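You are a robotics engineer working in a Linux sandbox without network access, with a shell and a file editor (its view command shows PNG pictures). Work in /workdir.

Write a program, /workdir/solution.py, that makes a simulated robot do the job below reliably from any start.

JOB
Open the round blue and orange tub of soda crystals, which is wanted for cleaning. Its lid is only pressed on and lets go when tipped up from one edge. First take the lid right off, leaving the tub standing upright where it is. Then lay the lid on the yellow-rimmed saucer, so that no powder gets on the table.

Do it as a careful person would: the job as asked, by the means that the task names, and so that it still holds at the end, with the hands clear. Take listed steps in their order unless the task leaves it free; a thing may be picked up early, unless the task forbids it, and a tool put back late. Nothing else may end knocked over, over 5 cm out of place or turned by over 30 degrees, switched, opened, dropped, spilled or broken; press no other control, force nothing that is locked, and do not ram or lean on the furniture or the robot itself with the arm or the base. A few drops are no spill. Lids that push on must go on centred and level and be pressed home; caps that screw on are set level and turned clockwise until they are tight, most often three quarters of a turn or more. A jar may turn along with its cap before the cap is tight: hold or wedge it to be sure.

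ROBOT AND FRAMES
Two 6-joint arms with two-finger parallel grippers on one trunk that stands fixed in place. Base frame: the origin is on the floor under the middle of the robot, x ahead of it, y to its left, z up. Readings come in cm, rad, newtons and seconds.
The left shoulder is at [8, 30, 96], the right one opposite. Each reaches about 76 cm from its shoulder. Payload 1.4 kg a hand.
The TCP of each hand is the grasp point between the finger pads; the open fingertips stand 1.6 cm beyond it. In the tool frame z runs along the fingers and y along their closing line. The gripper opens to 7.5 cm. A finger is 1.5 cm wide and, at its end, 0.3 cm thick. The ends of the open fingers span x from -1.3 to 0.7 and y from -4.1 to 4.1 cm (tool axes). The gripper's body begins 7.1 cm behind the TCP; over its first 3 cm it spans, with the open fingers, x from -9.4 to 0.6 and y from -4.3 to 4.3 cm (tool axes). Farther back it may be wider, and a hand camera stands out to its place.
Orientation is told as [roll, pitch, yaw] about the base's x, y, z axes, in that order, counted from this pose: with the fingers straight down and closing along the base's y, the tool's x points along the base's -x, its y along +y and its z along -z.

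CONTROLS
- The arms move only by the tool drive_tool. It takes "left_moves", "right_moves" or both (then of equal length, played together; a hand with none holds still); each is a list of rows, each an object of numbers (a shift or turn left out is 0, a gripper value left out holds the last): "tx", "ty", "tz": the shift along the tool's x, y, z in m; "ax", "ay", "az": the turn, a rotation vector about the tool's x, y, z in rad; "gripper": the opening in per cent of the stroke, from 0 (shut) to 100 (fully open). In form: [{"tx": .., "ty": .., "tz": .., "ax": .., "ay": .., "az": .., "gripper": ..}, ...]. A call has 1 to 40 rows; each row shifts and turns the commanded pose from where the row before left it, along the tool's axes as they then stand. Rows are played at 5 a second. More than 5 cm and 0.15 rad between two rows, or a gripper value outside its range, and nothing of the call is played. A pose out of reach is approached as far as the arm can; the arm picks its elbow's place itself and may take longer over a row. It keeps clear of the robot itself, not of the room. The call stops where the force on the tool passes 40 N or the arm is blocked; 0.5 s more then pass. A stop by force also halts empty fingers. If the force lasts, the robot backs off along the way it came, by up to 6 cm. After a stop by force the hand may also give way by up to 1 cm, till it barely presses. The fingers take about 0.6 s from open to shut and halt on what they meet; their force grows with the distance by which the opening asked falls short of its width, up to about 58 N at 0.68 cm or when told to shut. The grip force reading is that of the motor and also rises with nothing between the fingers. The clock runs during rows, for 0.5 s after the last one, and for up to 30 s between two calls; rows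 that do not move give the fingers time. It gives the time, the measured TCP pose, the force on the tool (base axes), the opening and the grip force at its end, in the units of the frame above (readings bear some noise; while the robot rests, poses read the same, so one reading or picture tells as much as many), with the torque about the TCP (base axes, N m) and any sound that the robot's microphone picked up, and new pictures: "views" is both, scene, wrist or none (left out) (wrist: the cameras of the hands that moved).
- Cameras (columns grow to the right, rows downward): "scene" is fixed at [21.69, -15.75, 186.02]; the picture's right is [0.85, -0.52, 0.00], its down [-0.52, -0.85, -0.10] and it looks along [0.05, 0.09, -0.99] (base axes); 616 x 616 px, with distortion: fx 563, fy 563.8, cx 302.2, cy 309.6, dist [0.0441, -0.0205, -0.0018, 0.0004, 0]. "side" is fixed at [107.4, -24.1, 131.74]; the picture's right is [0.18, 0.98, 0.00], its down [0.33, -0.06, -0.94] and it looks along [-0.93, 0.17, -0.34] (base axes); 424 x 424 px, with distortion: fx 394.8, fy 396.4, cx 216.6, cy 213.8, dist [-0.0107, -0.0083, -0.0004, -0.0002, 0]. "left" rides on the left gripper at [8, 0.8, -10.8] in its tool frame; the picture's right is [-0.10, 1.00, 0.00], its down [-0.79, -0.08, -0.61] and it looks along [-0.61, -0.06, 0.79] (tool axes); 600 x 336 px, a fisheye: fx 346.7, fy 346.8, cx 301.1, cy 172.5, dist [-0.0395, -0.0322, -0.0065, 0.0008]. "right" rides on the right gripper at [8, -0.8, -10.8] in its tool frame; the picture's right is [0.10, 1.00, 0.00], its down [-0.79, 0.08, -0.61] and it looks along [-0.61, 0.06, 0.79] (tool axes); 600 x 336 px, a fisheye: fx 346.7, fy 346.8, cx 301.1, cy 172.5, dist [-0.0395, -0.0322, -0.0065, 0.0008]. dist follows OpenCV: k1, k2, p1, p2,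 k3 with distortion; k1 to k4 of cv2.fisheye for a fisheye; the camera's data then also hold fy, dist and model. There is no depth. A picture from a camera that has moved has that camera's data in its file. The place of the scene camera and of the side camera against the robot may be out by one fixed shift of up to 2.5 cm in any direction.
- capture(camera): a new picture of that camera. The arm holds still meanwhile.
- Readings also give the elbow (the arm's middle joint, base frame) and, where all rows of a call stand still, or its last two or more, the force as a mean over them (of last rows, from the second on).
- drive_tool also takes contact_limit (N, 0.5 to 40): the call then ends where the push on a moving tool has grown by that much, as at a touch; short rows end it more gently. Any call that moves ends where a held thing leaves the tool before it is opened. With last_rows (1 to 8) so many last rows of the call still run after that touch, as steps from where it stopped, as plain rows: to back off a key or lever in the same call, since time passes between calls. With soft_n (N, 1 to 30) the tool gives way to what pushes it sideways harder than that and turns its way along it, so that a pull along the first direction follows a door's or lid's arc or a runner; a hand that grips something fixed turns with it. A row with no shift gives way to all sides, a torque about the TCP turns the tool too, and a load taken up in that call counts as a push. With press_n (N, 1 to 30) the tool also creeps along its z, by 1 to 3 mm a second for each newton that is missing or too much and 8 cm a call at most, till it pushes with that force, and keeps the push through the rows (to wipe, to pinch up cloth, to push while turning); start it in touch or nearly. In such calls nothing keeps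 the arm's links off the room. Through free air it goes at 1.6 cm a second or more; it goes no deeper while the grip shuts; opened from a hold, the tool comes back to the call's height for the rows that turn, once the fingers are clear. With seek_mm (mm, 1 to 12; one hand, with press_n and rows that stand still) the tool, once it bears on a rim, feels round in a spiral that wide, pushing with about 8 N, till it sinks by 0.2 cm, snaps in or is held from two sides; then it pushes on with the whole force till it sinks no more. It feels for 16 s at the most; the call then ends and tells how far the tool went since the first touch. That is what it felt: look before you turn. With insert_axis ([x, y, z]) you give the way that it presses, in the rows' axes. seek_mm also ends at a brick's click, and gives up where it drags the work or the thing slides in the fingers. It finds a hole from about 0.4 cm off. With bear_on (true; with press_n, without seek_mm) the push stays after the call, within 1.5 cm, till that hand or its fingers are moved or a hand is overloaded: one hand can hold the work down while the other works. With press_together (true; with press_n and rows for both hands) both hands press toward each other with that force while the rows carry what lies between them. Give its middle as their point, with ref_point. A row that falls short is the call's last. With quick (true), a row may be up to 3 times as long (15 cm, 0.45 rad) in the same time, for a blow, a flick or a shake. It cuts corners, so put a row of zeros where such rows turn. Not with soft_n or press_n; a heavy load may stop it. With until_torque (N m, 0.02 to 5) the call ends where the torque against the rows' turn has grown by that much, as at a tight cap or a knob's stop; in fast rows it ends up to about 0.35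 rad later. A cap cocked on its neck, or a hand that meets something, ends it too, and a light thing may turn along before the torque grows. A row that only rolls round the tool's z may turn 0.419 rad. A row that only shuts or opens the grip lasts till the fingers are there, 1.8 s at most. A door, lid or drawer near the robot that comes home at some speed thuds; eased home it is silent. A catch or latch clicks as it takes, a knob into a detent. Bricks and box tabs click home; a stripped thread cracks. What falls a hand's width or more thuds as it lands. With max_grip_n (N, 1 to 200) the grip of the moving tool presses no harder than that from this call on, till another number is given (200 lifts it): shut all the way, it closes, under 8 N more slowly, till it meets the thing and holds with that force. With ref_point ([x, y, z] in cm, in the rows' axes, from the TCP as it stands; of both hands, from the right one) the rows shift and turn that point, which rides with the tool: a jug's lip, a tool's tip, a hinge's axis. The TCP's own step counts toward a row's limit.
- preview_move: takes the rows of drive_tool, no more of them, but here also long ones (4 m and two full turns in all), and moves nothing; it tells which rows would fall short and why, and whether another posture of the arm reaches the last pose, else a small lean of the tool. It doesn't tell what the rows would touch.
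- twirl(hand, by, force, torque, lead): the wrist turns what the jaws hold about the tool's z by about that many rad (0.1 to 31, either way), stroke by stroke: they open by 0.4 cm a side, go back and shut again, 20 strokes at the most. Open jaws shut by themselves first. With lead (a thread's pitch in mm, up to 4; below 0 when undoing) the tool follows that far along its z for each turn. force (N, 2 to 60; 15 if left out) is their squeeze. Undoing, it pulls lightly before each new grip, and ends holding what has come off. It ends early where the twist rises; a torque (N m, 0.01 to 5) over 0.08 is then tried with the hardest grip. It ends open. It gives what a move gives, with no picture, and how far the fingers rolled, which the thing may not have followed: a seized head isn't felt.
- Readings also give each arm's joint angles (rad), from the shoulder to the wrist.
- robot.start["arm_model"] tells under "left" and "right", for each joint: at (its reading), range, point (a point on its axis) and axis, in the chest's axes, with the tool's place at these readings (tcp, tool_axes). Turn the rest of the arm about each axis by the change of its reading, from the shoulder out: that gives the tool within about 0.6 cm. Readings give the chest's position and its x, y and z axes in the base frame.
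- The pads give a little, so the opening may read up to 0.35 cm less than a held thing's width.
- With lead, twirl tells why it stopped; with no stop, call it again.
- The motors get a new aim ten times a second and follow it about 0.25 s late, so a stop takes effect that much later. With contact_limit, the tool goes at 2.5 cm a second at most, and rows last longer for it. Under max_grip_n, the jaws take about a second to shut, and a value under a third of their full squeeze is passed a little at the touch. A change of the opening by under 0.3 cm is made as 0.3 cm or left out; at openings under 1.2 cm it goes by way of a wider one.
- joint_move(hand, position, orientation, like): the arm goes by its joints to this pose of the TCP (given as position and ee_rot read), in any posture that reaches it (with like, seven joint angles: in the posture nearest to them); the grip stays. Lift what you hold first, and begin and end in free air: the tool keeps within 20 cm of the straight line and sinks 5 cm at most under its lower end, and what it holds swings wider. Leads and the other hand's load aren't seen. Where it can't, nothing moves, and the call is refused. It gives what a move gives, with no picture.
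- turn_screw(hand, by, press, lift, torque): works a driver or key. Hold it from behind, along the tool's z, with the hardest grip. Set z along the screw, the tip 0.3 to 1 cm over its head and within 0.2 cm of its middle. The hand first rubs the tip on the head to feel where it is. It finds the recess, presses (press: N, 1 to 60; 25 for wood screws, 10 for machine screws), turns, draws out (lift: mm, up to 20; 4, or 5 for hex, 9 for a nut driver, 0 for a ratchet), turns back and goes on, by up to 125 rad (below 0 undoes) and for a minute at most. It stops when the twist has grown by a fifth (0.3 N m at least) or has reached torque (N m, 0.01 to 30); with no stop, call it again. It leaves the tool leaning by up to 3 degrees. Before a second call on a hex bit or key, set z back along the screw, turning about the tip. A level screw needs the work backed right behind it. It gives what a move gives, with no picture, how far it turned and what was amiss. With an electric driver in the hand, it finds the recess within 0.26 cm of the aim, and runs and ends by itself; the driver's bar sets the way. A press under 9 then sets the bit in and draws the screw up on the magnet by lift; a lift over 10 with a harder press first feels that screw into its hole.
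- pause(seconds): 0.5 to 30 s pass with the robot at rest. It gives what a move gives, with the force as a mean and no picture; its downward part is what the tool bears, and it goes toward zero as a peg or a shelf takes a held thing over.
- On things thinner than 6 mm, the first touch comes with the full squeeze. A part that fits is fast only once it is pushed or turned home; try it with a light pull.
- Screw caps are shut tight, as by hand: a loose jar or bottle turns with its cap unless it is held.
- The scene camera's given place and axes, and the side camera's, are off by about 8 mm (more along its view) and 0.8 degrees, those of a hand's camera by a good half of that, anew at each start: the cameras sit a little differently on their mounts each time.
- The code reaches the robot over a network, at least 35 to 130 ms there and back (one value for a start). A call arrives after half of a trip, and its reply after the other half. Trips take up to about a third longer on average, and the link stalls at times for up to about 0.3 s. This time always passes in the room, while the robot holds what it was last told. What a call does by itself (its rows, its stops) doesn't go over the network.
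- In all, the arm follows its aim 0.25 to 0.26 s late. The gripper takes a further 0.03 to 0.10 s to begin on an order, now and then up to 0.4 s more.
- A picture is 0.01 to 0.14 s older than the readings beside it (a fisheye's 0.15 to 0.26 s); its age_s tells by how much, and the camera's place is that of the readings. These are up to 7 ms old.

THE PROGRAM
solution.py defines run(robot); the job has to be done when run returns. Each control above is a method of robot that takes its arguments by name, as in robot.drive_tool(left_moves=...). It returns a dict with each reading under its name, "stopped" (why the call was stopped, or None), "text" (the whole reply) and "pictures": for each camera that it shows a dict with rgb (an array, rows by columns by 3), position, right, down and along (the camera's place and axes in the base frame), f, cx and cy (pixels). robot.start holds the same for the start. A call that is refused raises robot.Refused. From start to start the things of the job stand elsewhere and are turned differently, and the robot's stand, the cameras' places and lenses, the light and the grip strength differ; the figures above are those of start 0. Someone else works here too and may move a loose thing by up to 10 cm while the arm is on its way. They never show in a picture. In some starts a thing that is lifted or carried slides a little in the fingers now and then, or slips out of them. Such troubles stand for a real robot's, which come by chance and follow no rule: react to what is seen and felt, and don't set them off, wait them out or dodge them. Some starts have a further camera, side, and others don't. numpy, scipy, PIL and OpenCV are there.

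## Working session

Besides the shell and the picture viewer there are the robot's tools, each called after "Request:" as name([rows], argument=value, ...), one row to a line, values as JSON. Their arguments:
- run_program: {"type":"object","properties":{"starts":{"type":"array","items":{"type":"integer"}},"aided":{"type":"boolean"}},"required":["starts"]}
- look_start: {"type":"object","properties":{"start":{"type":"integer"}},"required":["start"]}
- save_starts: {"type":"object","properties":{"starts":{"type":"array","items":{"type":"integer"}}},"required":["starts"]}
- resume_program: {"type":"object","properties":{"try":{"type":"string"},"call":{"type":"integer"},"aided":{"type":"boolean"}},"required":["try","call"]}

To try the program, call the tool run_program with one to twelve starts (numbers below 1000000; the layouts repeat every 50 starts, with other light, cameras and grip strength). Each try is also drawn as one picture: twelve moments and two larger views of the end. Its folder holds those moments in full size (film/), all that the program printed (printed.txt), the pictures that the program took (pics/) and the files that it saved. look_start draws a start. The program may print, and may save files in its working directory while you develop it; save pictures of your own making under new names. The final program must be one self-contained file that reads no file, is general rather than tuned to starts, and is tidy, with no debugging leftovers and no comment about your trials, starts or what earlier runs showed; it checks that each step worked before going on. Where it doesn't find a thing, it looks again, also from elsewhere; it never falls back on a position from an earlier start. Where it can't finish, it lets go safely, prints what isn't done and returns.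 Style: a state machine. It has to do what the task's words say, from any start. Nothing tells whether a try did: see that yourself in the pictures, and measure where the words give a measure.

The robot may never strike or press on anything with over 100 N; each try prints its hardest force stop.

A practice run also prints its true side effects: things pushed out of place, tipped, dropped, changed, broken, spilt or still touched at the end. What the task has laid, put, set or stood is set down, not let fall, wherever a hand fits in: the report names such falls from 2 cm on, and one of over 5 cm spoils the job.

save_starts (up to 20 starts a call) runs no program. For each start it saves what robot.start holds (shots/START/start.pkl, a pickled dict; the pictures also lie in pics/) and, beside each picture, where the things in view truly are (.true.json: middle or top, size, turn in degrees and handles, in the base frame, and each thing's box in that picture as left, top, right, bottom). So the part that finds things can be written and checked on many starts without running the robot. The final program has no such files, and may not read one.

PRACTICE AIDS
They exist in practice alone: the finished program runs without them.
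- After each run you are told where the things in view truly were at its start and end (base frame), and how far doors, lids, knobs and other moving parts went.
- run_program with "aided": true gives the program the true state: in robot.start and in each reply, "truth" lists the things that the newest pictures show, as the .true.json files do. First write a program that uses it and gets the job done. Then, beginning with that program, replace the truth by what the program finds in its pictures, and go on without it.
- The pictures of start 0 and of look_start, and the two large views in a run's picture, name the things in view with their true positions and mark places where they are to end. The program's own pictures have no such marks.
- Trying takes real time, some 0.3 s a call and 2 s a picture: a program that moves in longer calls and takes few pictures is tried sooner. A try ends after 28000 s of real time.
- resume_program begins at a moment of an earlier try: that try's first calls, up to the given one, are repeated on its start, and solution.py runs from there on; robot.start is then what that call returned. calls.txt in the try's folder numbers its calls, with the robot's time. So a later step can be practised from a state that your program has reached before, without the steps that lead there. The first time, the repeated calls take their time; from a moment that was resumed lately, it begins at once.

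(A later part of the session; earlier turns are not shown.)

```bash
cd /workdir && cat src/b_vis.py
```

```text
# ---------------------------------------------------------------- seeing

class Picture:
    """A picture with its camera model; `hidden` marks pixels covered by the own fingers."""

    def __init__(self, data):
        self.rgb = np.asarray(data["rgb"], np.float32)
        self.position = np.array(data["position"], float)
        self.axes = np.array([data["right"], data["down"], data["along"]], float)
        self.focal = np.array([data["f"], data.get("fy", data["f"])])
        self.centre = np.array([data["cx"], data["cy"]])
        self.dist = np.r_[data.get("dist", []), np.zeros(5)]
        self.fisheye = data.get("model") == "fisheye"
        self.hidden = np.zeros(self.rgb.shape[:2], np.uint8)
        self.channels = {}

    def project(self, points):
        x, y, z = np.moveaxis((np.asarray(points) - self.position) @ self.axes.T, -1, 0)
        d = self.dist
        if self.fisheye:
            r = np.hypot(x, y) + 1e-9
            t = np.minimum(np.arctan2(r, z), 1.2)
            k = t * np.polyval([d[3], d[2], d[1], d[0], 1.0], t * t) / r
            u, v = x * k, y * k
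        else:
            x, y = (np.clip(a / np.maximum(z, 1e-3), -1.2, 1.2) for a in (x, y))
            r2 = x * x + y * y
            k = np.polyval([d[4], d[1], d[0], 1.0], r2)
            u = x * k + 2 * d[2] * x * y + d[3] * (r2 + 2 * x * x)
            v = y * k + d[2] * (r2 + 2 * y * y) + 2 * d[3] * x * y
        return np.stack([u, v], -1) * self.focal + self.centre

    def shows(self, pixels):
        height, width = self.hidden.shape
        inside = np.all((pixels > 2) & (pixels < [width - 3, height - 3]), axis=-1)
        return inside & (sample(self.hidden, pixels, 0) == 0)

    def channel(self, weights):
        if weights not in self.channels:
            self.channels[weights] = cv2.GaussianBlur(self.rgb @ np.float32(weights), (0, 0), 0.7)
        return self.channels[weights]

    def hide(self, points):
        hull = cv2.convexHull(np.int32(self.project(points)))
        cv2.fillConvexPoly(self.hidden, hull, 1)
        cv2.polylines(self.hidden, [hull], True, 1, 7)


YELLOW, RED, GREEN, REDDISH = (0, 1, -1), (1, 0, 0), (0, 1, 0), (1.5, -1, -0.5)


def sample(image, pixels, order=1):
    return map_coordinates(image, [pixels[..., 1], pixels[..., 0]], order=order, mode="nearest")


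@dataclass
class Disc:
    """A bright disc with a yellowish rim, as it appears on a level plane."""
    centre: np.ndarray
    radius: float
    score: float
    band: float  # how far the rim's colour reaches inward: high on the lid, nil on the saucer
    eye: np.ndarray

    def placed(self, radius):
        """Where its middle is if it really has this radius."""
        return self.eye + (self.centre - self.eye) * radius / self.radius

    def at_height(self, height):
        """Where its middle is if it really lies at this height."""
        return self.placed(self.radius * (height - self.eye[2]) / (self.centre[2] - self.eye[2]))


def find_discs(picture, height, cell=0.25):
    """The discs in a picture, best first, from a plan view of the plane at this height."""
    xs, ys = np.arange(15, 105, cell), np.arange(-60, 60, cell)
    grid = np.stack(np.meshgrid(xs, ys, [height]), -1)[:, :, 0]
    pixels = picture.project(grid)
    seen = picture.shows(pixels).astype(np.float32)
    green, yellow = (sample(picture.channel(c), pixels) for c in (GREEN, YELLOW))
    darkest = sample(cv2.GaussianBlur(picture.rgb.min(2), (0, 0), 1.5), pixels)
    white = np.percentile(darkest[seen > 0], 99.7) if seen.any() else 255.0
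    bright = np.clip((darkest - 0.72 * white) / (0.18 * white + 1), 0, 1) * seen
    gy, gx = np.gradient(green)
    soft = seen / (np.hypot(gx, gy) + 3)
    ridge = np.clip((yellow - cv2.GaussianBlur(yellow, (0, 0), 4)) / 8, -1, 1) * seen
    size = int(8.5 / cell)
    ox, oy = np.meshgrid(*[np.arange(-size, size + 1) * cell] * 2)
    rho = np.hypot(ox, oy) + 1e-6

    def spread(image, kernel, total):
        return cv2.filter2D(np.float32(image), -1, np.float32(kernel / total.sum()),
                            borderType=cv2.BORDER_CONSTANT)

    radii = np.arange(5.0, 8.0, 0.125)
    middle = spread(bright, rho < 3.8, rho < 3.8)
    scores = []
    for radius in radii:
        ring, rim = (np.exp(-((rho - r) / cell) ** 2) for r in (radius, radius - 0.25))
        edge = -spread(gx * soft, ring * ox / rho, ring) - spread(gy * soft, ring * oy / rho, ring)
        scores.append((edge + 0.6 * spread(ridge, rim, rim)) * (0.3 + 0.7 * middle))
    scores = np.array(scores)
    best, discs = scores.max(0), []
    while best.max() > 0.5 and len(discs) < 4:
        row, col = np.unravel_index(best.argmax(), best.shape)
        centre, radius = grid[row, col], radii[scores[:, row, col].argmax()]
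        rings = centre + spokes(UP, 48) * radius * np.array([0.4, 0.6, 0.89, 0.92])[:, None, None]
        tint = np.median(sample(picture.channel(YELLOW), picture.project(rings)), axis=1)
        discs.append(Disc(centre, radius, best.max(), tint[2:].mean() - tint[:2].mean(),
                          picture.position))
        best[np.linalg.norm(grid - centre, axis=-1) < 8] = 0
    return discs


@dataclass
class Fit:
    """A round thing: the middle of its top, its axis, and how much of its outline was found."""
    top: np.ndarray
    normal: np.ndarray
    found: int
    share: float


def circle_edge(centre, radius, normal, keep, inward, colour):
    """An outline: points, tangents, the way to the side with more of `colour`, and the colour."""
    rays = spokes(normal, len(keep))
    inner = inward[0] * -rays + inward[1] * normal
    return centre + radius * rays, np.cross(normal, rays), inner, keep, colour


def upright_edges(eye, top, normal, depths, radii, colour, sign):
    """The two sides of a standing round body as seen from `eye`."""
    away = eye - top - normal * ((eye - top) @ normal)
    cosine = np.clip(radii / np.linalg.norm(away), 0, 0.99)[:, None]
    across = np.cross(normal, unit(away))
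    edges = []
    for side in (1, -1):
        rays = cosine * unit(away) + side * np.sqrt(1 - cosine ** 2) * across
        points = top - np.outer(depths, normal) + radii[:, None] * rays
        edges.append((points, np.tile(normal, (len(depths), 1)), -sign * rays,
                      np.ones(len(depths), bool), colour))
    return edges


def lid_outline(eye, top, normal):
    facing, above = spokes(normal, 90) @ (eye - top), (eye - top) @ normal
    near, far = facing > LID_RADIUS + 1, facing < LID_RADIUS - 1
    upper = far & (above > 1.2) | near & (above < 0.2)
    depths = np.linspace(0.2, 0.7, 4)
    return [circle_edge(top - LID_HEIGHT * normal, LID_RADIUS, normal, near, (0, 1), YELLOW),
            circle_edge(top, LID_RADIUS, normal, upper, (0, -1), YELLOW),
            circle_edge(top - PRINT_DEPTH * normal, PRINT_RADIUS, normal, np.full(90, above > 4),
                        (-1, 0), YELLOW),
            *upright_edges(eye, top, normal, depths, np.full(4, LID_RADIUS), YELLOW, 1)]


def body_outline(eye, top, normal):
    facing, above = spokes(normal, 90) @ (eye - top), (eye - top) @ normal
    near = facing > LID_RADIUS + 1.5
    depths = np.linspace(2.2 + 0.08 * max(above, 0), 9.8, 22)
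    return [circle_edge(top - LABEL_TOP * normal, wall_radius(LABEL_TOP), normal,
                        near & (above < 0.45 * facing - 3), (0, 1), RED),
            circle_edge(top - LABEL_BOTTOM * normal, wall_radius(LABEL_BOTTOM), normal, near,
                        (0, -1), RED),
            *upright_edges(eye, top, normal, depths, wall_radius(depths), REDDISH, -1)]


def tub_outline(eye, top, normal):
    return lid_outline(eye, top, normal) + body_outline(eye, top, normal)


def saucer_outline(eye, top, normal):
    return [circle_edge(top, SAUCER_RADIUS, normal, np.ones(90, bool), (1, 0), GREEN)]


def contrast(picture, outline, top, normal, shifts):
    """How well the picture's colours agree with an outline, for each of its shifts."""
    total = np.zeros(len(shifts))
    for points, _, inward, keep, colour in outline(picture.position, top, normal):
        if keep.any():
            some = np.flatnonzero(keep)[::keep.sum() // 12 + 1]
            inner, outer = (picture.project(points[some] + side * inward[some] + shifts[:, None])
                            for side in (0.35, -0.35))
            step = sample(picture.channel(colour), inner, 0) - sample(picture.channel(colour), outer, 0)
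            agreement = np.tanh(step / 40) * (picture.shows(inner) & picture.shows(outer))
            total += agreement.mean(1) * keep.sum() ** 0.25
    return total


def candidates(picture, outline, top, normal, span):
    """The few places within `span` of a guess where an outline suits the picture best."""
    along = unit(top - picture.position)
    across = np.arange(-span, span + 0.01, 0.4)
    grid = np.stack(np.meshgrid(across, across, across[1::3]), -1).reshape(-1, 3)
    shifts = grid @ np.vstack([spokes(along, 4)[:2], along])
    shifts = shifts[np.abs(shifts[:, 2]) < 4.5]
    scores = contrast(picture, outline, top, normal, shifts)
    for _ in range(4):
        shift = shifts[scores.argmax()]
        scores[np.linalg.norm(shifts - shift, axis=1) < 2] = -np.inf
        yield top + shift


def fit_outline(picture, outline, top, normal=UP, reach=(14, 8, 4, 3), slack=1.0, lean=0.06):
    """Pull a model's outline on to the picture's edges, searching `reach` pixels per round."""
    tilts = spokes(normal, 4)[:2]
    state = np.r_[top, 0.0, 0.0]

    def edges(x):
        return outline(picture.position, x[:3], unit(normal + x[3:] @ tilts))

    for span in reach:
        steps = np.arange(-span - 1.5, span + 1.51, 0.5)
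        normals, hits, usable, visible = [], [], [], 0
        for points, tangents, inward, keep, colour in edges(state):
            pixels = picture.project(points)
            along = unit(picture.project(points + 0.02 * tangents) - pixels + 1e-9)
            out = along[:, ::-1] * [1, -1]
            inner = picture.project(points + 0.02 * inward) - pixels
            out *= np.where((out * inner).sum(1) > 0, -1, 1)[:, None]
            profile = sample(picture.channel(colour), pixels[:, None] + out[:, None] * steps[:, None])
            drop, offsets = profile[:, :-4] - profile[:, 4:], steps[2:-2]
            at = (drop * (1 - 0.4 * np.abs(offsets) / span))[:, 1:-1].argmax(1) + 1
            before, peak, after = (drop[np.arange(len(at)), at + k] for k in (-1, 0, 1))
            fine = np.clip(0.25 * (before - after) / np.minimum(before - 2 * peak + after, -1e-6),
                           -0.5, 0.5)
            hit = pixels + out * (offsets[at] + fine)[:, None]
            keep = keep & picture.shows(pixels)
            visible += keep.sum()
            normals.append(out)
            hits.append(hit)
            usable.append(keep & picture.shows(hit) & (peak > 10))
        usable = np.concatenate(usable)
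        if usable.sum() < 15:
            return Fit(state[:3], normal, 0, 0.0)
        normals, hits = np.vstack(normals)[usable], np.vstack(hits)[usable]

        def misfit(x):
            points = np.vstack([edge[0] for edge in edges(x)])[usable]
            return np.r_[((picture.project(points) - hits) * normals).sum(1),
                         (x[:3] - top) / slack, x[3:] / lean]

        result = least_squares(misfit, state, loss="cauchy", f_scale=max(0.7, span / 4),
                               x_scale=[1, 1, 1, 0.1, 0.1], max_nfev=12)
        state = result.x
    found = int((np.abs(result.fun[:-5]) < 1.5).sum())
    return Fit(state[:3], unit(normal + state[3:] @ tilts), found, found / visible)


def search(picture, outline, top, normal, span):
    """The best fit of an outline within `span` of a guess, or None."""
    fits = [fit_outline(picture, outline, top, normal)] if span < 3 else []
    places = candidates(picture, outline, top, normal, span)
    while len(fits) < 4 and not any(fit.share > 0.8 and fit.found > 30 for fit in fits):
        fits.append(fit_outline(picture, outline, next(places), normal))
    return max((fit for fit in fits if fit.share > 0.65 and fit.found > 30),
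               key=lambda fit: fit.share, default=None)


def lid_rise(picture, body):
    """How far the skirt on the camera's side stands above its seat on this tub; nan if unseen."""
    rays = spokes(body.normal, 120)
    rays = rays[rays @ (picture.position - body.top) > LID_RADIUS + 3]
    rises = np.arange(-0.4, 3.0, 0.04)
    skirt = body.top + LID_RADIUS * rays[:, None] + np.outer(rises - LID_HEIGHT, body.normal)
    pixels = picture.project(skirt)
    yellow, seen = sample(picture.channel(YELLOW), pixels), picture.shows(pixels)
    step = (yellow[:, 4:] - yellow[:, :-4]) * np.minimum.accumulate(seen, axis=1)[:, 4:]
    sharp = step.max(1) > max(12, 0.4 * step.max())
    lowest = (step * np.exp(-rises[2:-2])).argmax(1)
    return np.median(rises[2:-2][lowest[sharp]]) if sharp.sum() > 4 else np.nan


def finger_match(picture, position, axes, width, shifts):
    """How well the fingers' outline lies on edges if the camera is shifted so (tool axes)."""
    steps = np.diff(FINGER, axis=0)
    counts = np.ceil(np.linalg.norm(steps, axis=1) * 1.5 + 1).astype(int)
    points = np.vstack([a + np.outer((np.arange(n) + 0.5) / n, step)
                        for a, step, n in zip(FINGER, steps, counts)]) + [0, width / 2, 0]
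    points, tangents = (np.vstack([v, v * [1, -1, 1]]) @ axes.T
                        for v in (points, np.repeat(unit(steps), counts, axis=0)))
    points = points + position
    along = unit(picture.project(points + 0.02 * tangents) - picture.project(points))
    pixels = picture.project(points - (shifts @ axes.T)[:, None])
    edge = 0.0
    for colour in (RED, GREEN):
        gy, gx = np.gradient(cv2.GaussianBlur(np.sqrt(picture.channel(colour)), (0, 0), 0.8))
        edge += np.abs(sample(gx, pixels) * along[:, 1] - sample(gy, pixels) * along[:, 0])
    return (edge / (edge + 0.6)).mean(1)
```

```bash
cd /workdir && cat dev/dbg.py && cat dev/x3.py && cat pl.sh && cat show.py && cat dev/t10.py
```

```text
# ------------------------------------------------ dev logging
import pickle, time
np.set_printoptions(precision=2, suppress=True, linewidth=200)
LAST = {}
_print = print; LOG = []
def print(*a):
    t = ' '.join(str(x) for x in a); LOG.append(t)
    if t.startswith(('Not done', '!')): _print(t[:150])
def _truth(r):
    t = r.get('truth')
    if not t: return ''
    if isinstance(t, dict): t = t.get('things', t)
    LAST.update({x['name']: x for x in t}); T = {x['name']: x for x in t}
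    return ' '.join(f"{k[:4]}{T[k]['centre']}t{T[k]['tilt']}y{T[k]['yaw']:.0f}" for k in ('soda crystals tub', 'lid', 'saucer') if k in T).replace(', ', ',')
class Spy:
    def __init__(s, robot): s.r = robot; s.start = robot.start; s.Refused = robot.Refused; s.n = 0
    def __getattr__(s, k): return getattr(s.r, k)
    def capture(s, **kw):
        r = s.r.capture(**kw); s.n += 1; print(f'  #{s.n} cap', kw['camera'], _truth(r)); return r
    def drive_tool(s, **kw):
        r = s.r.drive_tool(**kw); s.n += 1; s.last = r; s.kw = kw
        snd = [l for l in r['text'].split('\n') if 'sound' in l.lower() or 'short' in l.lower()]
        if r['stopped'] or snd: print(f'  #{s.n} STOP', r['stopped'], snd)
        return r
JL = []
_drive = Arms.drive
def drive(s, paths, widths=None, **kw):
    before = {a: (a.aim.copy(), a.q.copy()) for a in paths}
    try: _drive(s, paths, widths, **kw)
    finally:
        for a in paths: JL.append(dict(n=s.robot.n, hand=a.hand, aim0=before[a][0], q0=before[a][1], aim=a.aim.copy(), q=a.q.copy(), path=np.array(paths[a]), F=s.robot.last[a.hand + '_wrist_force']))
        r = s.robot.last; o = f"  #{s.robot.n} t{r['time_s']:.0f}"
        for a in paths:
            p, R = a.kin.pose(a.aim)
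            o += f" | {a.hand[0]} {a.tip} e{a.position - p} w{a.width:.2f} F{np.round(r[a.hand + '_wrist_force']).astype(int)} m{a.kin.margin(a.q):.2f}"
        print(o, _truth(r))
Arms.drive = drive
def _pack(p):
    if not hasattr(p, 'pk'): p.pk = {**{k: v for k, v in p.__dict__.items() if k not in ('rgb', 'hidden', 'channels')}, 'rgb': cv2.imencode('.png', p.rgb.astype(np.uint8))[1], 'hidden': cv2.imencode('.png', p.hidden)[1]}
    return p.pk
_fit = fit_outline
FITS = []
def fit_outline(picture, outline, top, normal=UP, *aa, **kw):
    f = _fit(picture, outline, top, normal, *aa, **kw)
    print(f'     fit {outline.__name__[:-8]} {f.top} d{f.top - top} n{np.degrees(f.normal[:2])} {f.found} {f.share:.2f}')
    FITS.append(dict(n=ROBOT.n, outline=outline.__name__, top=top, normal=normal, kw=kw, fit=(f.top, f.normal, f.found, f.share), pic=_pack(picture), truth=dict(LAST)))
    return f
def _wrap(cls, name):
    g = getattr(cls, name)
    def h(*a, **k):
        v = g(*a, **k); print('     ' + name, v); return v
    setattr(cls, name, h)
_wrap(Job, 'locate'); _wrap(Job, 'lid_gap')
def push_of(arm):
    G = np.column_stack([arm.kin.give(arm.q, e) for e in np.eye(3)]); w = 1 / FRICTION_LAG
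    return np.linalg.lstsq(G * w[:, None], (arm.aim - arm.q) * w, rcond=None)[0]
_clamp = Job.clamp
def clamp(s):
    s.sq = s.squeezes[0]; v = _clamp(s); print('   SQUEEZE', s.sq, [(push_of(w.arm).round(0), np.linalg.norm((w.arm.aim - w.arm.q)[3:]).round(2)) for w in s.ways]); return v
Job.clamp = clamp
_pry = Job.pry
SUM = []
def pry(s):
    v = _pry(s); print('   POPPED', s.lid_loose, s.sq); SUM.append(f"Q{s.sq:.0f}{'+' if s.lid_loose else '-'}"); return v
Job.pry = pry
_pc = plan_clamp
def _desc(a): return f"{a.arm.hand} in {np.degrees(azimuth_of(a.ahead)):.0f} hd {np.degrees(azimuth_of(a.axes[:,2])):.0f} dip {-np.degrees(np.arcsin(a.axes[2,2])):.0f} s{a.axes[2,1]:.2f} off{a.arm.offset}"
def plan_clamp(arms, layout, *a):
    r = _pc(arms, layout, *a); print('   PLAN', layout.tub, layout.saucer, _desc(r[0]), '|', _desc(r[1]), [round(w.hardship(layout), 1) for w in r]); return r
_pp = plan_pinch
def plan_pinch(arms, layout, *a):
    r = _pp(arms, layout, *a); print('   PLAN', layout.tub, layout.saucer, _desc(r[0])); return r
_fd = find_discs
def find_discs(p, *a):
    r = _fd(p, *a); print('     discs', [(d.centre[:2].round(1), round(float(d.radius), 2), round(float(d.score), 2), round(float(d.band))) for d in r]); return r
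_run = run
def run(robot):
    global ROBOT
    ROBOT = Spy(robot); print(_truth(robot.start))
    try: _run(ROBOT)
    except Exception:
        import traceback; print('! ' + traceback.format_exc()[-140:]); LOG.append(traceback.format_exc())
    finally: print('!', *SUM); open('log.txt', 'w').write('\n'.join(LOG) + '\n'); pickle.dump(FITS, open('fits.pkl', 'wb')); pickle.dump(JL, open('joints.pkl', 'wb'))
SQUEEZES = (29.0, 24.0, 29.0)
_st = Job.sight_tub
def sight_tub(s):
    v = _st(s); s.squeezes = s.squeezes[-1:]; return v
Job.sight_tub = sight_tub
#!/bin/sh
# pl.sh RUN_START [pattern] [width]: compact log, e.g. pl.sh 17_4
d=/workdir/runs/$(printf %03d ${1%_*})_start${1#*_}; f=$d/log.txt; [ -f $f ] || f=$d/printed.txt
if [ -n "$S" ]; then e='s/ soda\[[^]]*\]t[0-9]*y[-0-9]*//'; else e='s/ sauc\[[^]]*\]t[0-9]*y[-0-9]*//'; fi
sed -e "$e" -e 's/\(\.[0-9][0-9]\)[0-9]*/\1/g' -e 's/  */ /g' -e 's/\[ /[/g' -e 's/ \]/]/g' $f | grep -E "${2:-.}" | cut -c1-${3:-200}
exec(open('/workdir/dev/dv.py').read())
# show.py RUN [call numbers]: overlays of the fits
F=load_fits(sys.argv[1]); want=[int(a) for a in sys.argv[2:]]; ims={}
sc=1.0 if len({f['n'] for f in F if not want or f['n'] in want})>4 else 1.5
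for f in F:
    if want and f['n'] not in want: continue
    p=unpack(f['pic']); o=globals()[f['outline']]; first=f['n'] not in ims
    ims[f['n']]=im=draw(p,o,*f['fit'][:2],scale=sc,col=(0,255,0) if first else (255,0,255),im=ims.get(f['n']))
    cv2.putText(im,f"#{f['n']} {f['fit'][2]} {f['fit'][3]:.2f}",(5,15 if first else 32),0,0.5,(0,255,255),1)
grid(list(ims.values()),3 if sc==1 else 2)
exec(open('dev/dv.py').read()); exec(open('src/d_plan.py').read())
class A: pass
def desc(a,lay):
    tip,R=a.pose(lay.tub); q=a.arm.kin.solve(tip-a.arm.lean@R@TIP,a.arm.lean@R); g=a.give(q)*24; c,r=a.arm.kin.balls(q)
    lo=(c[1:,2]-r[1:]).min()-88.6
    ram=t.get('ramekin'); rm=np.maximum(np.hypot(*(c-ram)[:,:2].T)-4.2,c[:,2]-93.1)-r
    return f"{a.arm.hand[0]} p{np.degrees(azimuth_of(a.push+1e-3*a.ahead)):4.0f} h{np.degrees(azimuth_of(R[:,2])):4.0f} d{-np.degrees(np.arcsin(R[2,2])):3.0f} s{R[2,1]:4.1f} m{a.arm.kin.margin(q):.2f} g{np.linalg.norm(g[3:]):.2f} c{a.hardship(lay):.1f} ram{rm.min():3.0f}"
ims=[]
for i in (map(int,sys.argv[1:]) if sys.argv[1:] else range(36)):
    s=pickle.load(open(f'shots/{i}/start.pkl','rb'))
    t={}
    for f in glob.glob(f'shots/{i}/pics/*.true.json'): t.update({x['name']:np.array(x['centre']) for x in json.load(open(f))['things']})
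    t.setdefault('ramekin',np.array([200.,0,0]))
    arms=[]
    for h in HANDS:
        a=A(); a.hand=h; a.kin=Kinematics(s,h); a.offset=np.zeros(3); a.lean=turn([0,-float(os.environ.get('LEAN',0)),0]); arms.append(a)
    tub,sau=t['lid']+.5*UP,t['saucer']+UP
    lay=Layout(tub,sau); t0=time.time()
    try:
        p,b=plan_clamp(arms,lay,[]); n,=plan_pinch(arms,lay,[]); c,l=plan_lay(n.arm,lay,np.sign(n.axes[2,1]))
        print(f'{i:2d}',lay.tub[:2].round(),desc(p,lay),'|',desc(b,lay),'|',desc(n,lay)[:1],desc(n,lay)[8:30],f'lay{np.degrees(l.azimuth):.0f} c{c:.1f} {time.time()-t0:.0f}s')
    except Setback as e: print(i,lay.tub,e)
```

```bash
cd /workdir && cat dev/dv.py && LEAN=0.07 python3 dev/t10.py 2>&1 | cut -c1-200
```

```text
import pickle,json,time,glob,sys,os
for f in ('a_head','b_vis','c_kin'): exec(open(f'/workdir/src/{f}.py').read())
np.set_printoptions(precision=2,suppress=True,linewidth=170)
def load_pic(path):
    d=json.load(open(path[:-4]+'.json')); d['rgb']=cv2.imread(path)[:,:,::-1]; return d
def draw(p,outline,top,normal,scale=1.5,col=(0,255,0),im=None):
    if im is None:
        im=p.rgb[:,:,::-1].copy(); im[p.hidden>0]=im[p.hidden>0]*0.7+[60,0,60]
        im=cv2.resize(im.astype(np.uint8),None,fx=scale,fy=scale,interpolation=cv2.INTER_CUBIC)
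    for pts,_,_,keep,_ in outline(p.position,top,normal):
        for u in p.project(pts[keep]): cv2.circle(im,tuple(np.round((u+.5)*scale-.5).astype(int)),1,col,-1)
    return im
def grid(ims,n,out='/workdir/v/a.png'):
    H=max(i.shape[0] for i in ims); W=max(i.shape[1] for i in ims)
    ims=[np.pad(i,((0,H-i.shape[0]),(0,W-i.shape[1]),(0,0))) for i in ims]
    while len(ims)%n: ims.append(ims[0]*0)
    cv2.imwrite(out,np.vstack([np.hstack(ims[k:k+n]) for k in range(0,len(ims),n)]))

def unpack(d):
    p=Picture.__new__(Picture); p.__dict__.update(d); p.rgb=cv2.imdecode(d['rgb'],1).astype(np.float32); p.hidden=cv2.imdecode(d['hidden'],0); p.channels={}; return p
def load_fits(run):
    a,_,b=str(run).partition("_"); return pickle.load(open(glob.glob(f"/workdir/runs/{int(a):03d}_start{b or chr(42)}/fits.pkl")[0],"rb"))
 0 [43. -1.] l p-102 h -72 d  3 s 1.0 m0.26 g0.20 c1.4 ram 37 | r p  78 h  78 d 36 s 0.0 m0.56 g0.13 c0.0 ram 23 | l h -68 d  2 s-1.0 m0.34 lay-50 c0.8 1s
 1 [ 48. -18.] l p-118 h -88 d -2 s-1.0 m0.30 g0.09 c0.4 ram 24 | r p  63 h  63 d 36 s 0.0 m0.46 g0.12 c0.0 ram  9 | l h -82 d  2 s-1.0 m0.40 lay-50 c0.2 1s
 2 [ 68. -23.] l p -95 h -65 d -2 s 1.0 m0.06 g0.20 c2.5 ram123 | r p  85 h  55 d 28 s 0.0 m0.40 g0.21 c2.7 ram132 | l h -68 d  2 s 1.0 m0.42 lay-40 c0.0 0s
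 3 [ 69. -21.] l p -95 h -65 d -2 s 1.0 m0.08 g0.20 c2.4 ram121 | r p  85 h  55 d 28 s 0.0 m0.43 g0.21 c2.7 ram130 | l h -68 d  2 s 1.0 m0.41 lay-40 c0.0 0s
 4 [ 36. -20.] l p-118 h -88 d -6 s-1.0 m0.27 g0.09 c1.1 ram 25 | r p  62 h  42 d 36 s 0.0 m0.50 g0.16 c0.4 ram 20 | l h -90 d  2 s-1.0 m0.41 lay-70 c0.0 1s
 5 [ 46. -22.] l p-118 h -88 d -6 s-1.0 m0.35 g0.09 c0.2 ram 17 | r p  62 h  53 d 36 s 0.0 m0.50 g0.14 c0.0 ram 12 | l h -90 d  2 s 1.0 m0.37 lay0 c0.0 1s
 6 [68. 13.] r p 100 h  80 d -3 s-1.0 m0.30 g0.16 c0.9 ram119 | l p -80 h -60 d 36 s 0.0 m0.43 g0.17 c0.7 ram130 | r h   0 d  2 s 1.0 m0.50 lay10 c0.0 1s
 7 [ 51. -11.] l p-110 h -80 d -2 s-1.0 m0.29 g0.09 c0.5 ram 33 | r p  70 h  70 d 36 s 0.0 m0.48 g0.12 c0.0 ram 19 | l h -75 d  2 s-1.0 m0.40 lay-50 c0.0 1s
 8 [ 52. -18.] l p-110 h -80 d -6 s-1.0 m0.35 g0.09 c0.2 ram133 | r p  70 h  60 d 36 s 0.0 m0.49 g0.14 c0.1 ram146 | r h  45 d  2 s 1.0 m0.29 lay50 c0.0 0s
 9 [ 53. -12.] l p-110 h -80 d -2 s-1.0 m0.30 g0.09 c0.5 ram 35 | r p  70 h  70 d 36 s 0.0 m0.47 g0.12 c0.0 ram 18 | l h -75 d  2 s-1.0 m0.40 lay-60 c0.0 1s
10 [ 61. -14.] l p-102 h -72 d -6 s-1.0 m0.34 g0.09 c0.2 ram 30 | r p  77 h  68 d 36 s 0.0 m0.47 g0.14 c0.3 ram 10 | l h -75 d  2 s-1.0 m0.39 lay-60 c0.0 1s
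11 [65. -3.] l p -95 h -65 d -2 s-1.0 m0.29 g0.09 c0.5 ram126 | r p  85 h  65 d 36 s 0.0 m0.50 g0.17 c0.6 ram131 | l h -68 d  2 s 1.0 m0.41 lay-20 c0.0 1s
12 [ 50. -17.] l p-110 h -80 d -2 s-1.0 m0.33 g0.09 c0.4 ram 31 | r p  70 h  60 d 36 s 0.0 m0.50 g0.14 c0.1 ram 20 | l h -82 d  2 s-1.0 m0.37 lay-50 c0.1 1s
13 [ 52. -13.] l p-110 h -80 d -2 s-1.0 m0.31 g0.09 c0.4 ram 25 | r p  70 h  70 d 36 s 0.0 m0.47 g0.12 c0.0 ram 10 | l h -75 d  2 s-1.0 m0.42 lay-50 c0.0 1s
14 [60. -5.] l p -95 h -65 d -2 s-1.0 m0.30 g0.09 c0.4 ram 32 | r p  85 h  75 d 36 s 0.0 m0.49 g0.15 c0.3 ram 10 | r h  38 d  2 s 1.0 m0.37 lay40 c0.1 1s
15 [ 52. -14.] l p-110 h -80 d -2 s-1.0 m0.32 g0.09 c0.4 ram 24 | r p  70 h  70 d 36 s 0.0 m0.45 g0.12 c0.0 ram 15 | l h -75 d  2 s-1.0 m0.44 lay-40 c0.0 1s
16 [ 51. -14.] l p-110 h -80 d -2 s-1.0 m0.32 g0.09 c0.4 ram 31 | r p  70 h  70 d 36 s 0.0 m0.46 g0.12 c0.0 ram 18 | l h -75 d  2 s 1.0 m0.40 lay-10 c0.0 0s
17 [61. -7.] l p-102 h -72 d -6 s-1.0 m0.30 g0.09 c0.4 ram 32 | r p  77 h  68 d 36 s 0.0 m0.53 g0.14 c0.1 ram 11 | r h  38 d  2 s 1.0 m0.40 lay60 c0.1 0s
18 [54. -5.] l p-102 h -72 d -2 s-1.0 m0.29 g0.09 c0.3 ram134 | r p  78 h  78 d 36 s 0.0 m0.49 g0.13 c0.0 ram140 | l h -68 d  2 s-1.0 m0.40 lay-40 c0.0 1s
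19 [60. -8.] l p-102 h -72 d -2 s-1.0 m0.30 g0.09 c0.8 ram128 | r p  77 h  68 d 36 s 0.0 m0.52 g0.14 c0.1 ram136 | l h -68 d  2 s 1.0 m0.41 lay-20 c0.0 1s
20 [ 55. -17.] l p-110 h -80 d -6 s-1.0 m0.34 g0.09 c0.2 ram 18 | r p  70 h  60 d 36 s 0.0 m0.50 g0.14 c0.1 ram 14 | l h -82 d  2 s 1.0 m0.38 lay-20 c0.0 0s
21 [ 72. -11.] l p -95 h -65 d -2 s 1.0 m0.35 g0.20 c1.0 ram 31 | r p  85 h  55 d 28 s 0.0 m0.40 g0.20 c1.0 ram 16 | l h -68 d  2 s 1.0 m0.41 lay-40 c0.0 0s
22 [ 46. -11.] l p-110 h -80 d -2 s-1.0 m0.32 g0.09 c0.7 ram 28 | r p  70 h  70 d 36 s 0.0 m0.49 g0.12 c0.0 ram 22 | l h -75 d  2 s-1.0 m0.43 lay-40 c0.0 1s
23 [56. -9.] l p-102 h -72 d -2 s-1.0 m0.31 g0.09 c0.4 ram132 | r p  77 h  68 d 36 s 0.0 m0.52 g0.14 c0.1 ram140 | r h  52 d  2 s 1.0 m0.40 lay40 c0.2 1s
24 [ 38. -17.] l p-118 h -88 d -2 s-1.0 m0.34 g0.09 c0.3 ram 29 | r p  62 h  53 d 36 s 0.0 m0.56 g0.13 c0.0 ram 23 | l h -90 d  2 s 1.0 m0.37 lay-30 c0.0 1s
25 [60. -7.] l p -88 h -68 d -6 s-1.0 m0.34 g0.04 c0.9 ram 29 | r p  92 h  72 d 36 s 0.0 m0.49 g0.18 c0.7 ram  8 | l h -68 d  2 s 1.0 m0.41 lay-30 c0.0 1s
26 [ 63. -20.] l p-102 h -82 d -3 s 1.0 m0.38 g0.16 c0.5 ram 17 | r p  77 h  58 d 36 s 0.0 m0.49 g0.17 c0.6 ram  7 | l h -82 d  2 s 1.0 m0.38 lay-30 c0.0 1s
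27 [ 54. -11.] l p-102 h -82 d -6 s 1.0 m0.23 g0.16 c1.1 ram131 | r p  77 h  68 d 36 s 0.0 m0.50 g0.14 c0.1 ram142 | l h -75 d  2 s-1.0 m0.38 lay-60 c0.0 1s
28 [ 44. -16.] l p-110 h -80 d -2 s-1.0 m0.33 g0.09 c0.4 ram 36 | r p  70 h  60 d 36 s 0.0 m0.52 g0.14 c0.0 ram 26 | l h -82 d  2 s-1.0 m0.40 lay-60 c0.0 1s
29 [ 58. -20.] l p-102 h -82 d -6 s 1.0 m0.42 g0.17 c0.5 ram 18 | r p  77 h  58 d 36 s 0.0 m0.49 g0.18 c0.6 ram 11 | l h -82 d  2 s 1.0 m0.38 lay-30 c0.0 1s
30 [ 38. -20.] l p-125 h -95 d -2 s-1.0 m0.28 g0.09 c0.5 ram 24 | r p  55 h  45 d 36 s 0.0 m0.56 g0.13 c0.0 ram 19 | l h -90 d  2 s-1.0 m0.38 lay-60 c0.0 1s
31 [ 66. -12.] l p-110 h -80 d -2 s 1.0 m0.29 g0.20 c1.4 ram 28 | r p  70 h  60 d 36 s 0.0 m0.54 g0.14 c0.0 ram  7 | l h -68 d  2 s-1.0 m0.46 lay-40 c0.0 1s
32 [ 54. -13.] l p-110 h -80 d -2 s-1.0 m0.31 g0.09 c0.5 ram 26 | r p  70 h  70 d 36 s 0.0 m0.47 g0.12 c0.0 ram 15 | l h -75 d  2 s 1.0 m0.40 lay-20 c0.0 1s
33 [ 40. -12.] l p-110 h -80 d -2 s-1.0 m0.28 g0.09 c0.4 ram 31 | r p  70 h  70 d 36 s 0.0 m0.49 g0.12 c0.0 ram 16 | l h -75 d  2 s-1.0 m0.44 lay-60 c0.3 1s
34 [50.  5.] l p -95 h -65 d  3 s 1.0 m0.29 g0.20 c1.5 ram 40 | r p  85 h  85 d 36 s 0.0 m0.53 g0.13 c0.0 ram 21 | l h -52 d  2 s-1.0 m0.30 lay-40 c0.0 1s
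35 [ 39. -16.] l p-118 h -88 d -2 s-1.0 m0.33 g0.09 c0.3 ram 32 | r p  62 h  53 d 36 s 0.0 m0.58 g0.13 c0.0 ram 21 | l h -82 d  2 s-1.0 m0.45 lay-50 c0.1 1s
```

```bash
cd /workdir && cat dev/t22.py; ./pl.sh 25_6 '#|PLAN|SQUE|POP|Not' 190 | head -70
```

```text
exec(open('dev/dv.py').read())
import re
for d in sorted(glob.glob('runs/02[3-9]*/joints.pkl')+glob.glob('runs/0[3-9]*/joints.pkl')):
    st=int(d.split('start')[1].split('/')[0]); s=pickle.load(open(f'shots/{st%50}/start.pkl','rb')); K={h:Kinematics(s,h) for h in HANDS}
    log=open(d.replace('joints.pkl','log.txt')).read(); J=pickle.load(open(d,'rb'))
    def e(k,a,q):
        (p,R),(p2,R2)=k.pose(a),k.pose(q); return f"{(a-q).round(2)} pos {np.linalg.norm(p-p2):.1f} rot {np.linalg.norm(turn_vector(R@R2.T)):.2f}"
    for n,row,h,why in re.findall(r'#(\d+) STOP stopped in row (\d+) \((\w+) hand\): the arm was blocked ?(\(\w+)?',log):
        for j in J:
            if j['n']==int(n) and j['hand']==h: print(d[5:-11],n,'row',row,h,why,'from',e(K[h],j['aim0'],j['q0']),'to',e(K[h],j['path'][-1],j['q0']))
    ok=max(J,key=lambda j:np.linalg.norm(K[j['hand']].pose(j['aim'])[0]-K[j['hand']].pose(j['q'])[0])); print('    max ok',d[5:-11],e(K[ok['hand']],ok['aim'],ok['q']))
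 #1 t4 | l [33.93 29.7 107.05] e[0.13 -0.15 0.06] w7.50 F[2 0 2] m0.18 | r [33.84 -30.14 107.14] e[0.03 -0. 0.14] w7.50 F[3 0 1] m0.18 soda[67.5,12.7,94.0]t0y80 lid[67.5,12.7,99.2]t0y80
 #2 cap scene soda[67.5,12.7,94.0]t0y80 lid[67.5,12.7,99.2]t0y80
 PLAN [68.46 12.57 101.32] [68.03 -16.84 92.12] right in 100 hd 80 dip -3 s-0.98 off[0. 0. 0.] | left in -50 hd -50 dip 36 s0.00 off[0. 0. 0.] [np.float64(1.1), np.float64(1.0)]
 #3 t11 | l [59.82 22.36 106.66] e[-0.3 -0.18 0.34] w7.50 F[0 0 1] m0.41 | r [68.51 1.62 111.2] e[-0.11 -0.28 0.37] w7.50 F[-8 -2 -1] m0.23 soda[67.5,12.7,94.0]t0y80 lid[67.5,12.7,99.2]t0y80
 #4 cap right soda[67.5,12.7,94.0]t0y80 lid[67.5,12.7,99.2]t0y80
 #5 cap left soda[67.5,12.7,94.0]t0y80 lid[67.5,12.7,99.2]t0y80
 PLAN [68.46 12.57 101.32] [68.03 -16.84 92.12] right in 100 hd 80 dip -3 s-0.98 off[-0.26 0.69 -2.33] | left in -50 hd -50 dip 36 s0.00 off[-0.56 -0.29 -1.74] [np.float64(1.0), np.float64(1
 #6 t18 | l [59.59 22.32 103.7] e[0.05 0.07 -0.86] w7.50 F[7 0 3] m0.58 | r [68.22 2.34 109.65] e[-0.13 -0.26 1.15] w1.27 F[1 0 1] m0.23 soda[67.5,12.7,94.0]t0y80 lid[67.5,12.7,99.2]t0y80
 #7 cap right soda[67.5,12.7,94.0]t0y80 lid[67.5,12.7,99.2]t0y80
 #8 cap left soda[67.5,12.7,94.0]t0y80 lid[67.5,12.7,99.2]t0y80
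 #9 t22 | r [70.06 5.3 95.82] e[-0.07 -0.16 0.32] w1.27 F[-8 -2 2] m0.27 | l [63.5 17.31 95.91] e[-0.01 0.07 0.78] w7.50 F[-2 1 2] m0.61 soda[67.5,12.7,94.0]t0y80 lid[67.5,12.7,99.2]t0y80
 #10 cap right soda[67.5,12.7,94.0]t0y80 lid[67.5,12.7,99.2]t0y80
 #11 t23 | r [69.93 6.27 96.77] e[-0.02 -0.12 -0.9] w1.27 F[4 1 -2] m0.26 soda[67.5,12.7,94.0]t0y80 lid[67.5,12.7,99.2]t0y80
 #12 cap left soda[67.5,12.7,94.0]t0y80 lid[67.5,12.7,99.2]t0y80
 #13 t25 | l [63.77 16.63 95.69] e[-0.1 0.03 0.22] w7.50 F[-7 1 -2] m0.62 soda[67.5,12.7,94.0]t0y80 lid[67.5,12.7,99.2]t0y80
 #14 t26 | r [69.85 7.18 97.] e[0.05 -0.12 0.96] w1.27 F[-7 -2 2] m0.24 | l [64.34 16.14 95.85] e[-0.17 0.14 0.31] w7.50 F[-7 0 -2] m0.62 soda[67.5,12.7,94.0]t0y80 lid[67.5,12.7,99.2]t0y80
 #15 t27 | r [69.85 6.95 96.74] e[0.08 0.02 -0.08] w1.27 F[2 0 -1] m0.26 soda[67.5,12.7,94.0]t0y80 lid[67.5,12.7,99.2]t0y80
 #16 t29 | r [69.77 7.55 96.64] e[0.17 -0.69 0.67] w1.27 F[-5 -4 1] m0.24 | l [64.9 15.59 95.91] e[-0.25 0.49 0.41] w7.50 F[-9 2 -2] m0.55 soda[67.5,12.7,94.0]t0y80 lid[67.5,12.7,99.2]t0y80
 #17 t30 | r [69.79 7.98 96.74] e[2.76 -3.64 0.8] w1.27 F[10 -3 -1] m0.21 | l [64.98 15.41 95.61] e[1.06 3.39 1.3] w7.50 F[-3 6 3] m0.53 soda[67.7,12.9,94.0]t0y81 lid[67.7,12.9,99.2]t0y81
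 #18 t32 | r [69.65 8.21 96.77] e[5.36 -6.61 0.86] w1.25 F[10 -8 0] m0.22 | l [64.97 15.15 95.28] e[2.46 6.1 2.08] w7.50 F[-1 11 5] m0.54 soda[67.8,12.9,94.0]t0y81 lid[67.8,12.9,99.2]t0y81
 #19 t34 | r [69.42 8.5 96.75] e[8.05 -9.3 0.88] w1.25 F[0 -18 1] m0.23 | l [64.96 14.91 95.15] e[4.03 8.74 2.95] w7.50 F[-1 15 8] m0.54 soda[67.8,12.9,94.0]t0y81 lid[67.8,12.9,99.2]t0y81
 #20 STOP stopped in row 2 (left hand): the arm was blocked (hand on something outside); the commanded pose is now the measured one []
 #20 t35 | r [70.22 7.98 96.62] e[0.02 -0.04 0.02] w1.27 F[-4 -2 1] m0.22 | l [65.15 15.85 94.86] e[-0.01 -0. 0.01] w7.50 F[-2 1 0] m0.55 soda[68.0,13.1,94.0]t0y80 lid[68.0,13.1,99.2]t0y80
Not done: stopped in row 2 (left hand): the arm was blocked (hand on something outside); the commanded pose is now the measured one
 #21 t36 | r [68.95 5.58 96.31] e[-0.53 0.66 -0.81] w1.27 F[9 3 -2] m0.28 | l [63.04 17.16 94.66] e[-0.05 -0.95 -0.63] w7.50 F[8 0 1] m0.63 soda[68.0,13.1,94.0]t0y80 lid[68.0,13.1,99.2]t0y80
 #22 t43 | l [34.3 30.22 106.78] e[0.48 0.45 -0.22] w7.50 F[4 0 4] m0.20 | r [34.93 -30.46 107.5] e[1.12 -0.35 0.49] w1.27 F[4 2 4] m0.17 soda[68.0,13.1,94.0]t0y80 lid[68.0,13.1,99.2]t0y80
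 #23 cap scene soda[68.0,13.1,94.0]t0y80 lid[68.0,13.1,99.2]t0y80
 PLAN [68.93 12.8 101.32] [68.03 -16.84 92.12] right in 100 hd 70 dip -6 s-0.99 off[0. 0. -1.92] | left in -50 hd -50 dip 36 s0.00 off[0. 0. -1.43] [np.float64(1.4), np.float64(1.0)]
 #24 t50 | l [60.25 22.21 104.94] e[-0.29 -0.5 0.02] w7.50 F[-7 -1 -3] m0.44 | r [66.91 2.42 109.26] e[-0.27 0.15 0.37] w7.45 F[-5 -2 0] m0.39 soda[68.0,13.1,94.0]t0y80 lid[68.0,13.1,99.2]t0
 #25 cap right soda[68.0,13.1,94.0]t0y80 lid[68.0,13.1,99.2]t0y80
 #26 cap left soda[68.0,13.1,94.0]t0y80 lid[68.0,13.1,99.2]t0y80
 PLAN [68.93 12.8 101.32] [68.03 -16.84 92.12] right in 100 hd 70 dip -6 s-0.99 off[-0.18 0.89 -2.37] | left in -50 hd -50 dip 36 s0.00 off[-0.51 -0.17 -1.7] [np.float64(1.4), np.float64(1.0
 #27 t54 | l [60.21 22.15 103.48] e[0.2 -0.4 -1.16] w7.50 F[9 0 2] m0.53 | r [66.54 3.34 109.13] e[-0.44 0.17 0.68] w1.31 F[-4 -2 1] m0.40 soda[68.0,13.1,94.0]t0y80 lid[68.0,13.1,99.2]t0y80
 #28 cap right soda[68.0,13.1,94.0]t0y80 lid[68.0,13.1,99.2]t0y80
 #29 cap left soda[68.0,13.1,94.0]t0y80 lid[68.0,13.1,99.2]t0y80
 #30 t58 | r [70. 6.11 96.23] e[-0.68 0.27 0.5] w1.31 F[-7 -3 3] m0.42 | l [63.83 17.05 95.89] e[-0.04 -0.68 0.9] w7.50 F[1 1 2] m0.58 soda[68.0,13.1,94.0]t0y80 lid[68.0,13.1,99.2]t0y80
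 #31 cap right soda[68.0,13.1,94.0]t0y80 lid[68.0,13.1,99.2]t0y80
 #32 t59 | r [69.77 7.01 96.23] e[-0.77 0.37 0.39] w1.31 F[-8 -4 2] m0.44 soda[68.0,13.1,94.0]t0y80 lid[68.0,13.1,99.2]t0y80
 #33 t60 | r [69.96 6.85 96.54] e[-0.74 0.55 0.22] w1.31 F[-5 -2 -1] m0.44 soda[68.0,13.1,94.0]t0y80 lid[68.0,13.1,99.2]t0y80
 #34 cap left soda[68.0,13.1,94.0]t0y80 lid[68.0,13.1,99.2]t0y80
 #35 t62 | l [64.07 16.17 95.95] e[-0.29 -0.76 0.38] w7.50 F[-6 0 -2] m0.59 soda[68.0,13.1,94.0]t0y80 lid[68.0,13.1,99.2]t0y80
 #36 t63 | l [64.26 16.4 96.54] e[-0.19 -0.92 0.67] w7.50 F[-9 0 -2] m0.59 soda[68.0,13.1,94.0]t0y80 lid[68.0,13.1,99.2]t0y80
 #37 t64 | l [64.36 16.41 96.46] e[-0.07 -0.88 0.06] w7.50 F[4 1 2] m0.59 soda[68.0,13.1,94.0]t0y80 lid[68.0,13.1,99.2]t0y80
 #38 t65 | l [64.05 16.39 95.87] e[-0.04 -0.84 -0.42] w7.50 F[5 -1 1] m0.59 soda[68.0,13.1,94.0]t0y80 lid[68.0,13.1,99.2]t0y80
 #39 t66 | r [69.66 7.76 96.73] e[-0.68 0.26 0.62] w1.31 F[-4 -3 2] m0.45 | l [64.82 16.01 96.2] e[-0.1 -0.33 0.69] w7.50 F[-7 1 -2] m0.55 soda[68.0,13.1,94.0]t0y80 lid[68.0,13.1,99.2]t0y80
 #40 t67 | r [69.86 7.75 96.67] e[-0.65 0.47 1.17] w1.31 F[-3 -1 2] m0.45 | l [64.82 16. 96.22] e[0.08 -0.21 -0.05] w7.50 F[3 2 1] m0.55 soda[68.0,13.1,94.0]t0y80 lid[68.0,13.1,99.2]t0y80
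 #41 t68 | r [69.81 7.73 96.54] e[-0.52 0.51 -0.19] w1.31 F[3 1 -2] m0.45 | l [64.83 15.98 96.19] e[0.1 -0.14 -0.19] w7.50 F[-1 1 -1] m0.55 soda[68.0,13.1,94.0]t0y80 lid[68.0,13.1,99.2]t0y80
 #42 t69 | r [69.82 7.73 96.52] e[-0.51 0.47 0.2] w1.31 F[3 1 0] m0.45 | l [64.86 15.97 96.18] e[0.02 -0.14 -0.4] w7.50 F[4 1 1] m0.56 soda[68.0,13.1,94.0]t0y80 lid[68.0,13.1,99.2]t0y80
 #43 t71 | r [70.05 7.9 96.51] e[-0.08 -0.62 0.55] w1.31 F[-8 -6 2] m0.47 | l [65.38 15.9 96.12] e[-0.18 0.6 0.51] w7.50 F[-9 2 -2] m0.49 soda[68.2,13.1,94.0]t0y80 lid[68.2,13.1,99.2]t0y80
 #44 t72 | r [69.83 8.17 96.6] e[2.37 -3.95 0.68] w1.30 F[4 -7 -1] m0.47 | l [65.45 15.62 95.91] e[1.12 3.41 1.53] w7.50 F[-7 7 0] m0.49 soda[68.3,13.2,94.0]t0y80 lid[68.3,13.2,99.2]t0y80
 #45 t74 | r [69.68 8.48 96.65] e[5.05 -7.01 0.77] w1.30 F[1 -12 -2] m0.48 | l [65.58 15.39 95.66] e[2.66 6.18 2.44] w7.50 F[-9 13 3] m0.49 soda[68.4,13.2,94.0]t0y80 lid[68.4,13.2,99.2]t0y80
 #46 STOP stopped in row 5 (right hand): the arm was blocked (hand on something outside); the commanded pose is now the measured one ['left hand out of reach, approached as far as the arm ca
 #46 t76 | r [70.23 8.09 96.61] e[-0.01 0.04 -0.04] w1.30 F[1 1 0] m0.49 | l [65.96 16.12 95.58] e[-0.01 -0.02 0.01] w7.50 F[1 2 1] m0.50 soda[68.6,13.3,94.0]t0y78 lid[68.6,13.3,99.2]t0y78
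Not done: stopped in row 5 (right hand): the arm was blocked (hand on something outside); the commanded pose is now the measured one
 #47 t78 | r [68.49 5.92 96.01] e[-0.56 0.81 -1.15] w1.31 F[8 4 -3] m0.45 | l [63.63 17.56 95.16] e[-0.26 -0.85 -0.84] w7.50 F[5 -1 1] m0.62 soda[68.6,13.3,94.0]t0y78 lid[68.6,13.3,99.2]t0y7
 #48 t84 | l [34.38 30.02 106.92] e[0.58 0.24 -0.07] w7.50 F[3 0 3] m0.18 | r [34.87 -30.65 107.2] e[1.06 -0.54 0.2] w1.31 F[2 1 1] m0.18 soda[68.6,13.3,94.0]t0y78 lid[68.6,13.3,99.2]t0y78
 #49 cap scene soda[68.6,13.3,94.0]t0y78 lid[68.6,13.3,99.2]t0y78
 PLAN [69.62 13.03 101.32] [68.03 -16.84 92.12] right in 100 hd 70 dip -6 s-0.99 off[0. 0. -2.04] | left in -50 hd -50 dip 36 s0.00 off[0. 0. -1.38] [np.float64(1.4), np.float64(1.0)]
 #50 t92 | l [60.98 22.47 104.98] e[-0.25 -0.48 0.02] w7.50 F[-8 -1 -4] m0.34 | r [67.46 2.82 108.97] e[-0.41 0.31 0.2] w7.50 F[-13 -4 -1] m0.39 soda[68.6,13.3,94.0]t0y78 lid[68.6,13.3,99.2]
 #51 cap right soda[68.6,13.3,94.0]t0y78 lid[68.6,13.3,99.2]t0y78
 #52 cap left soda[68.6,13.3,94.0]t0y78 lid[68.6,13.3,99.2]t0y78
 PLAN [69.62 13.03 101.32] [68.03 -16.84 92.12] right in 100 hd 70 dip -6 s-0.99 off[-0.24 0.88 -2.45] | left in -50 hd -50 dip 36 s0.00 off[-0.55 -0.22 -1.69] [np.float64(1.4), np.float64(1
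 #53 t95 | l [60.7 22.31 103.67] e[0.03 -0.42 -0.97] w7.50 F[6 1 2] m0.45 | r [67.08 3.74 109.5] e[-0.54 0.36 1.12] w1.33 F[0 -1 1] m0.40 soda[68.6,13.3,94.0]t0y78 lid[68.6,13.3,99.2]t0y78
 #54 cap right soda[68.6,13.3,94.0]t0y78 lid[68.6,13.3,99.2]t0y78
 #55 cap left soda[68.6,13.3,94.0]t0y78 lid[68.6,13.3,99.2]t0y78
 #56 t99 | r [70.71 6.4 96.18] e[-0.66 0.48 0.57] w1.33 F[-8 -3 2] m0.42 | l [64.23 17.33 95.59] e[-0.36 -0.67 0.64] w7.50 F[-2 0 0] m0.58 soda[68.6,13.3,94.0]t0y78 lid[68.6,13.3,99.2]t0y78
 #57 cap right soda[68.6,13.3,94.0]t0y78 lid[68.6,13.3,99.2]t0y78
 #58 t100 | r [70.44 7.41 96.36] e[-0.71 0.55 0.54] w1.33 F[-9 -5 2] m0.41 soda[68.6,13.3,94.0]t0y78 lid[68.6,13.3,99.2]t0y78
 #59 t102 | r [70.62 7.15 96.56] e[-0.67 0.77 -0.54] w1.33 F[2 0 0] m0.41 soda[68.6,13.3,94.0]t0y78 lid[68.6,13.3,99.2]t0y78
 #60 t102 | r [70.65 6.98 96.16] e[-0.7 0.74 -0.75] w1.33 F[-7 -2 1] m0.42 soda[68.6,13.3,94.0]t0y78 lid[68.6,13.3,99.2]t0y78
```

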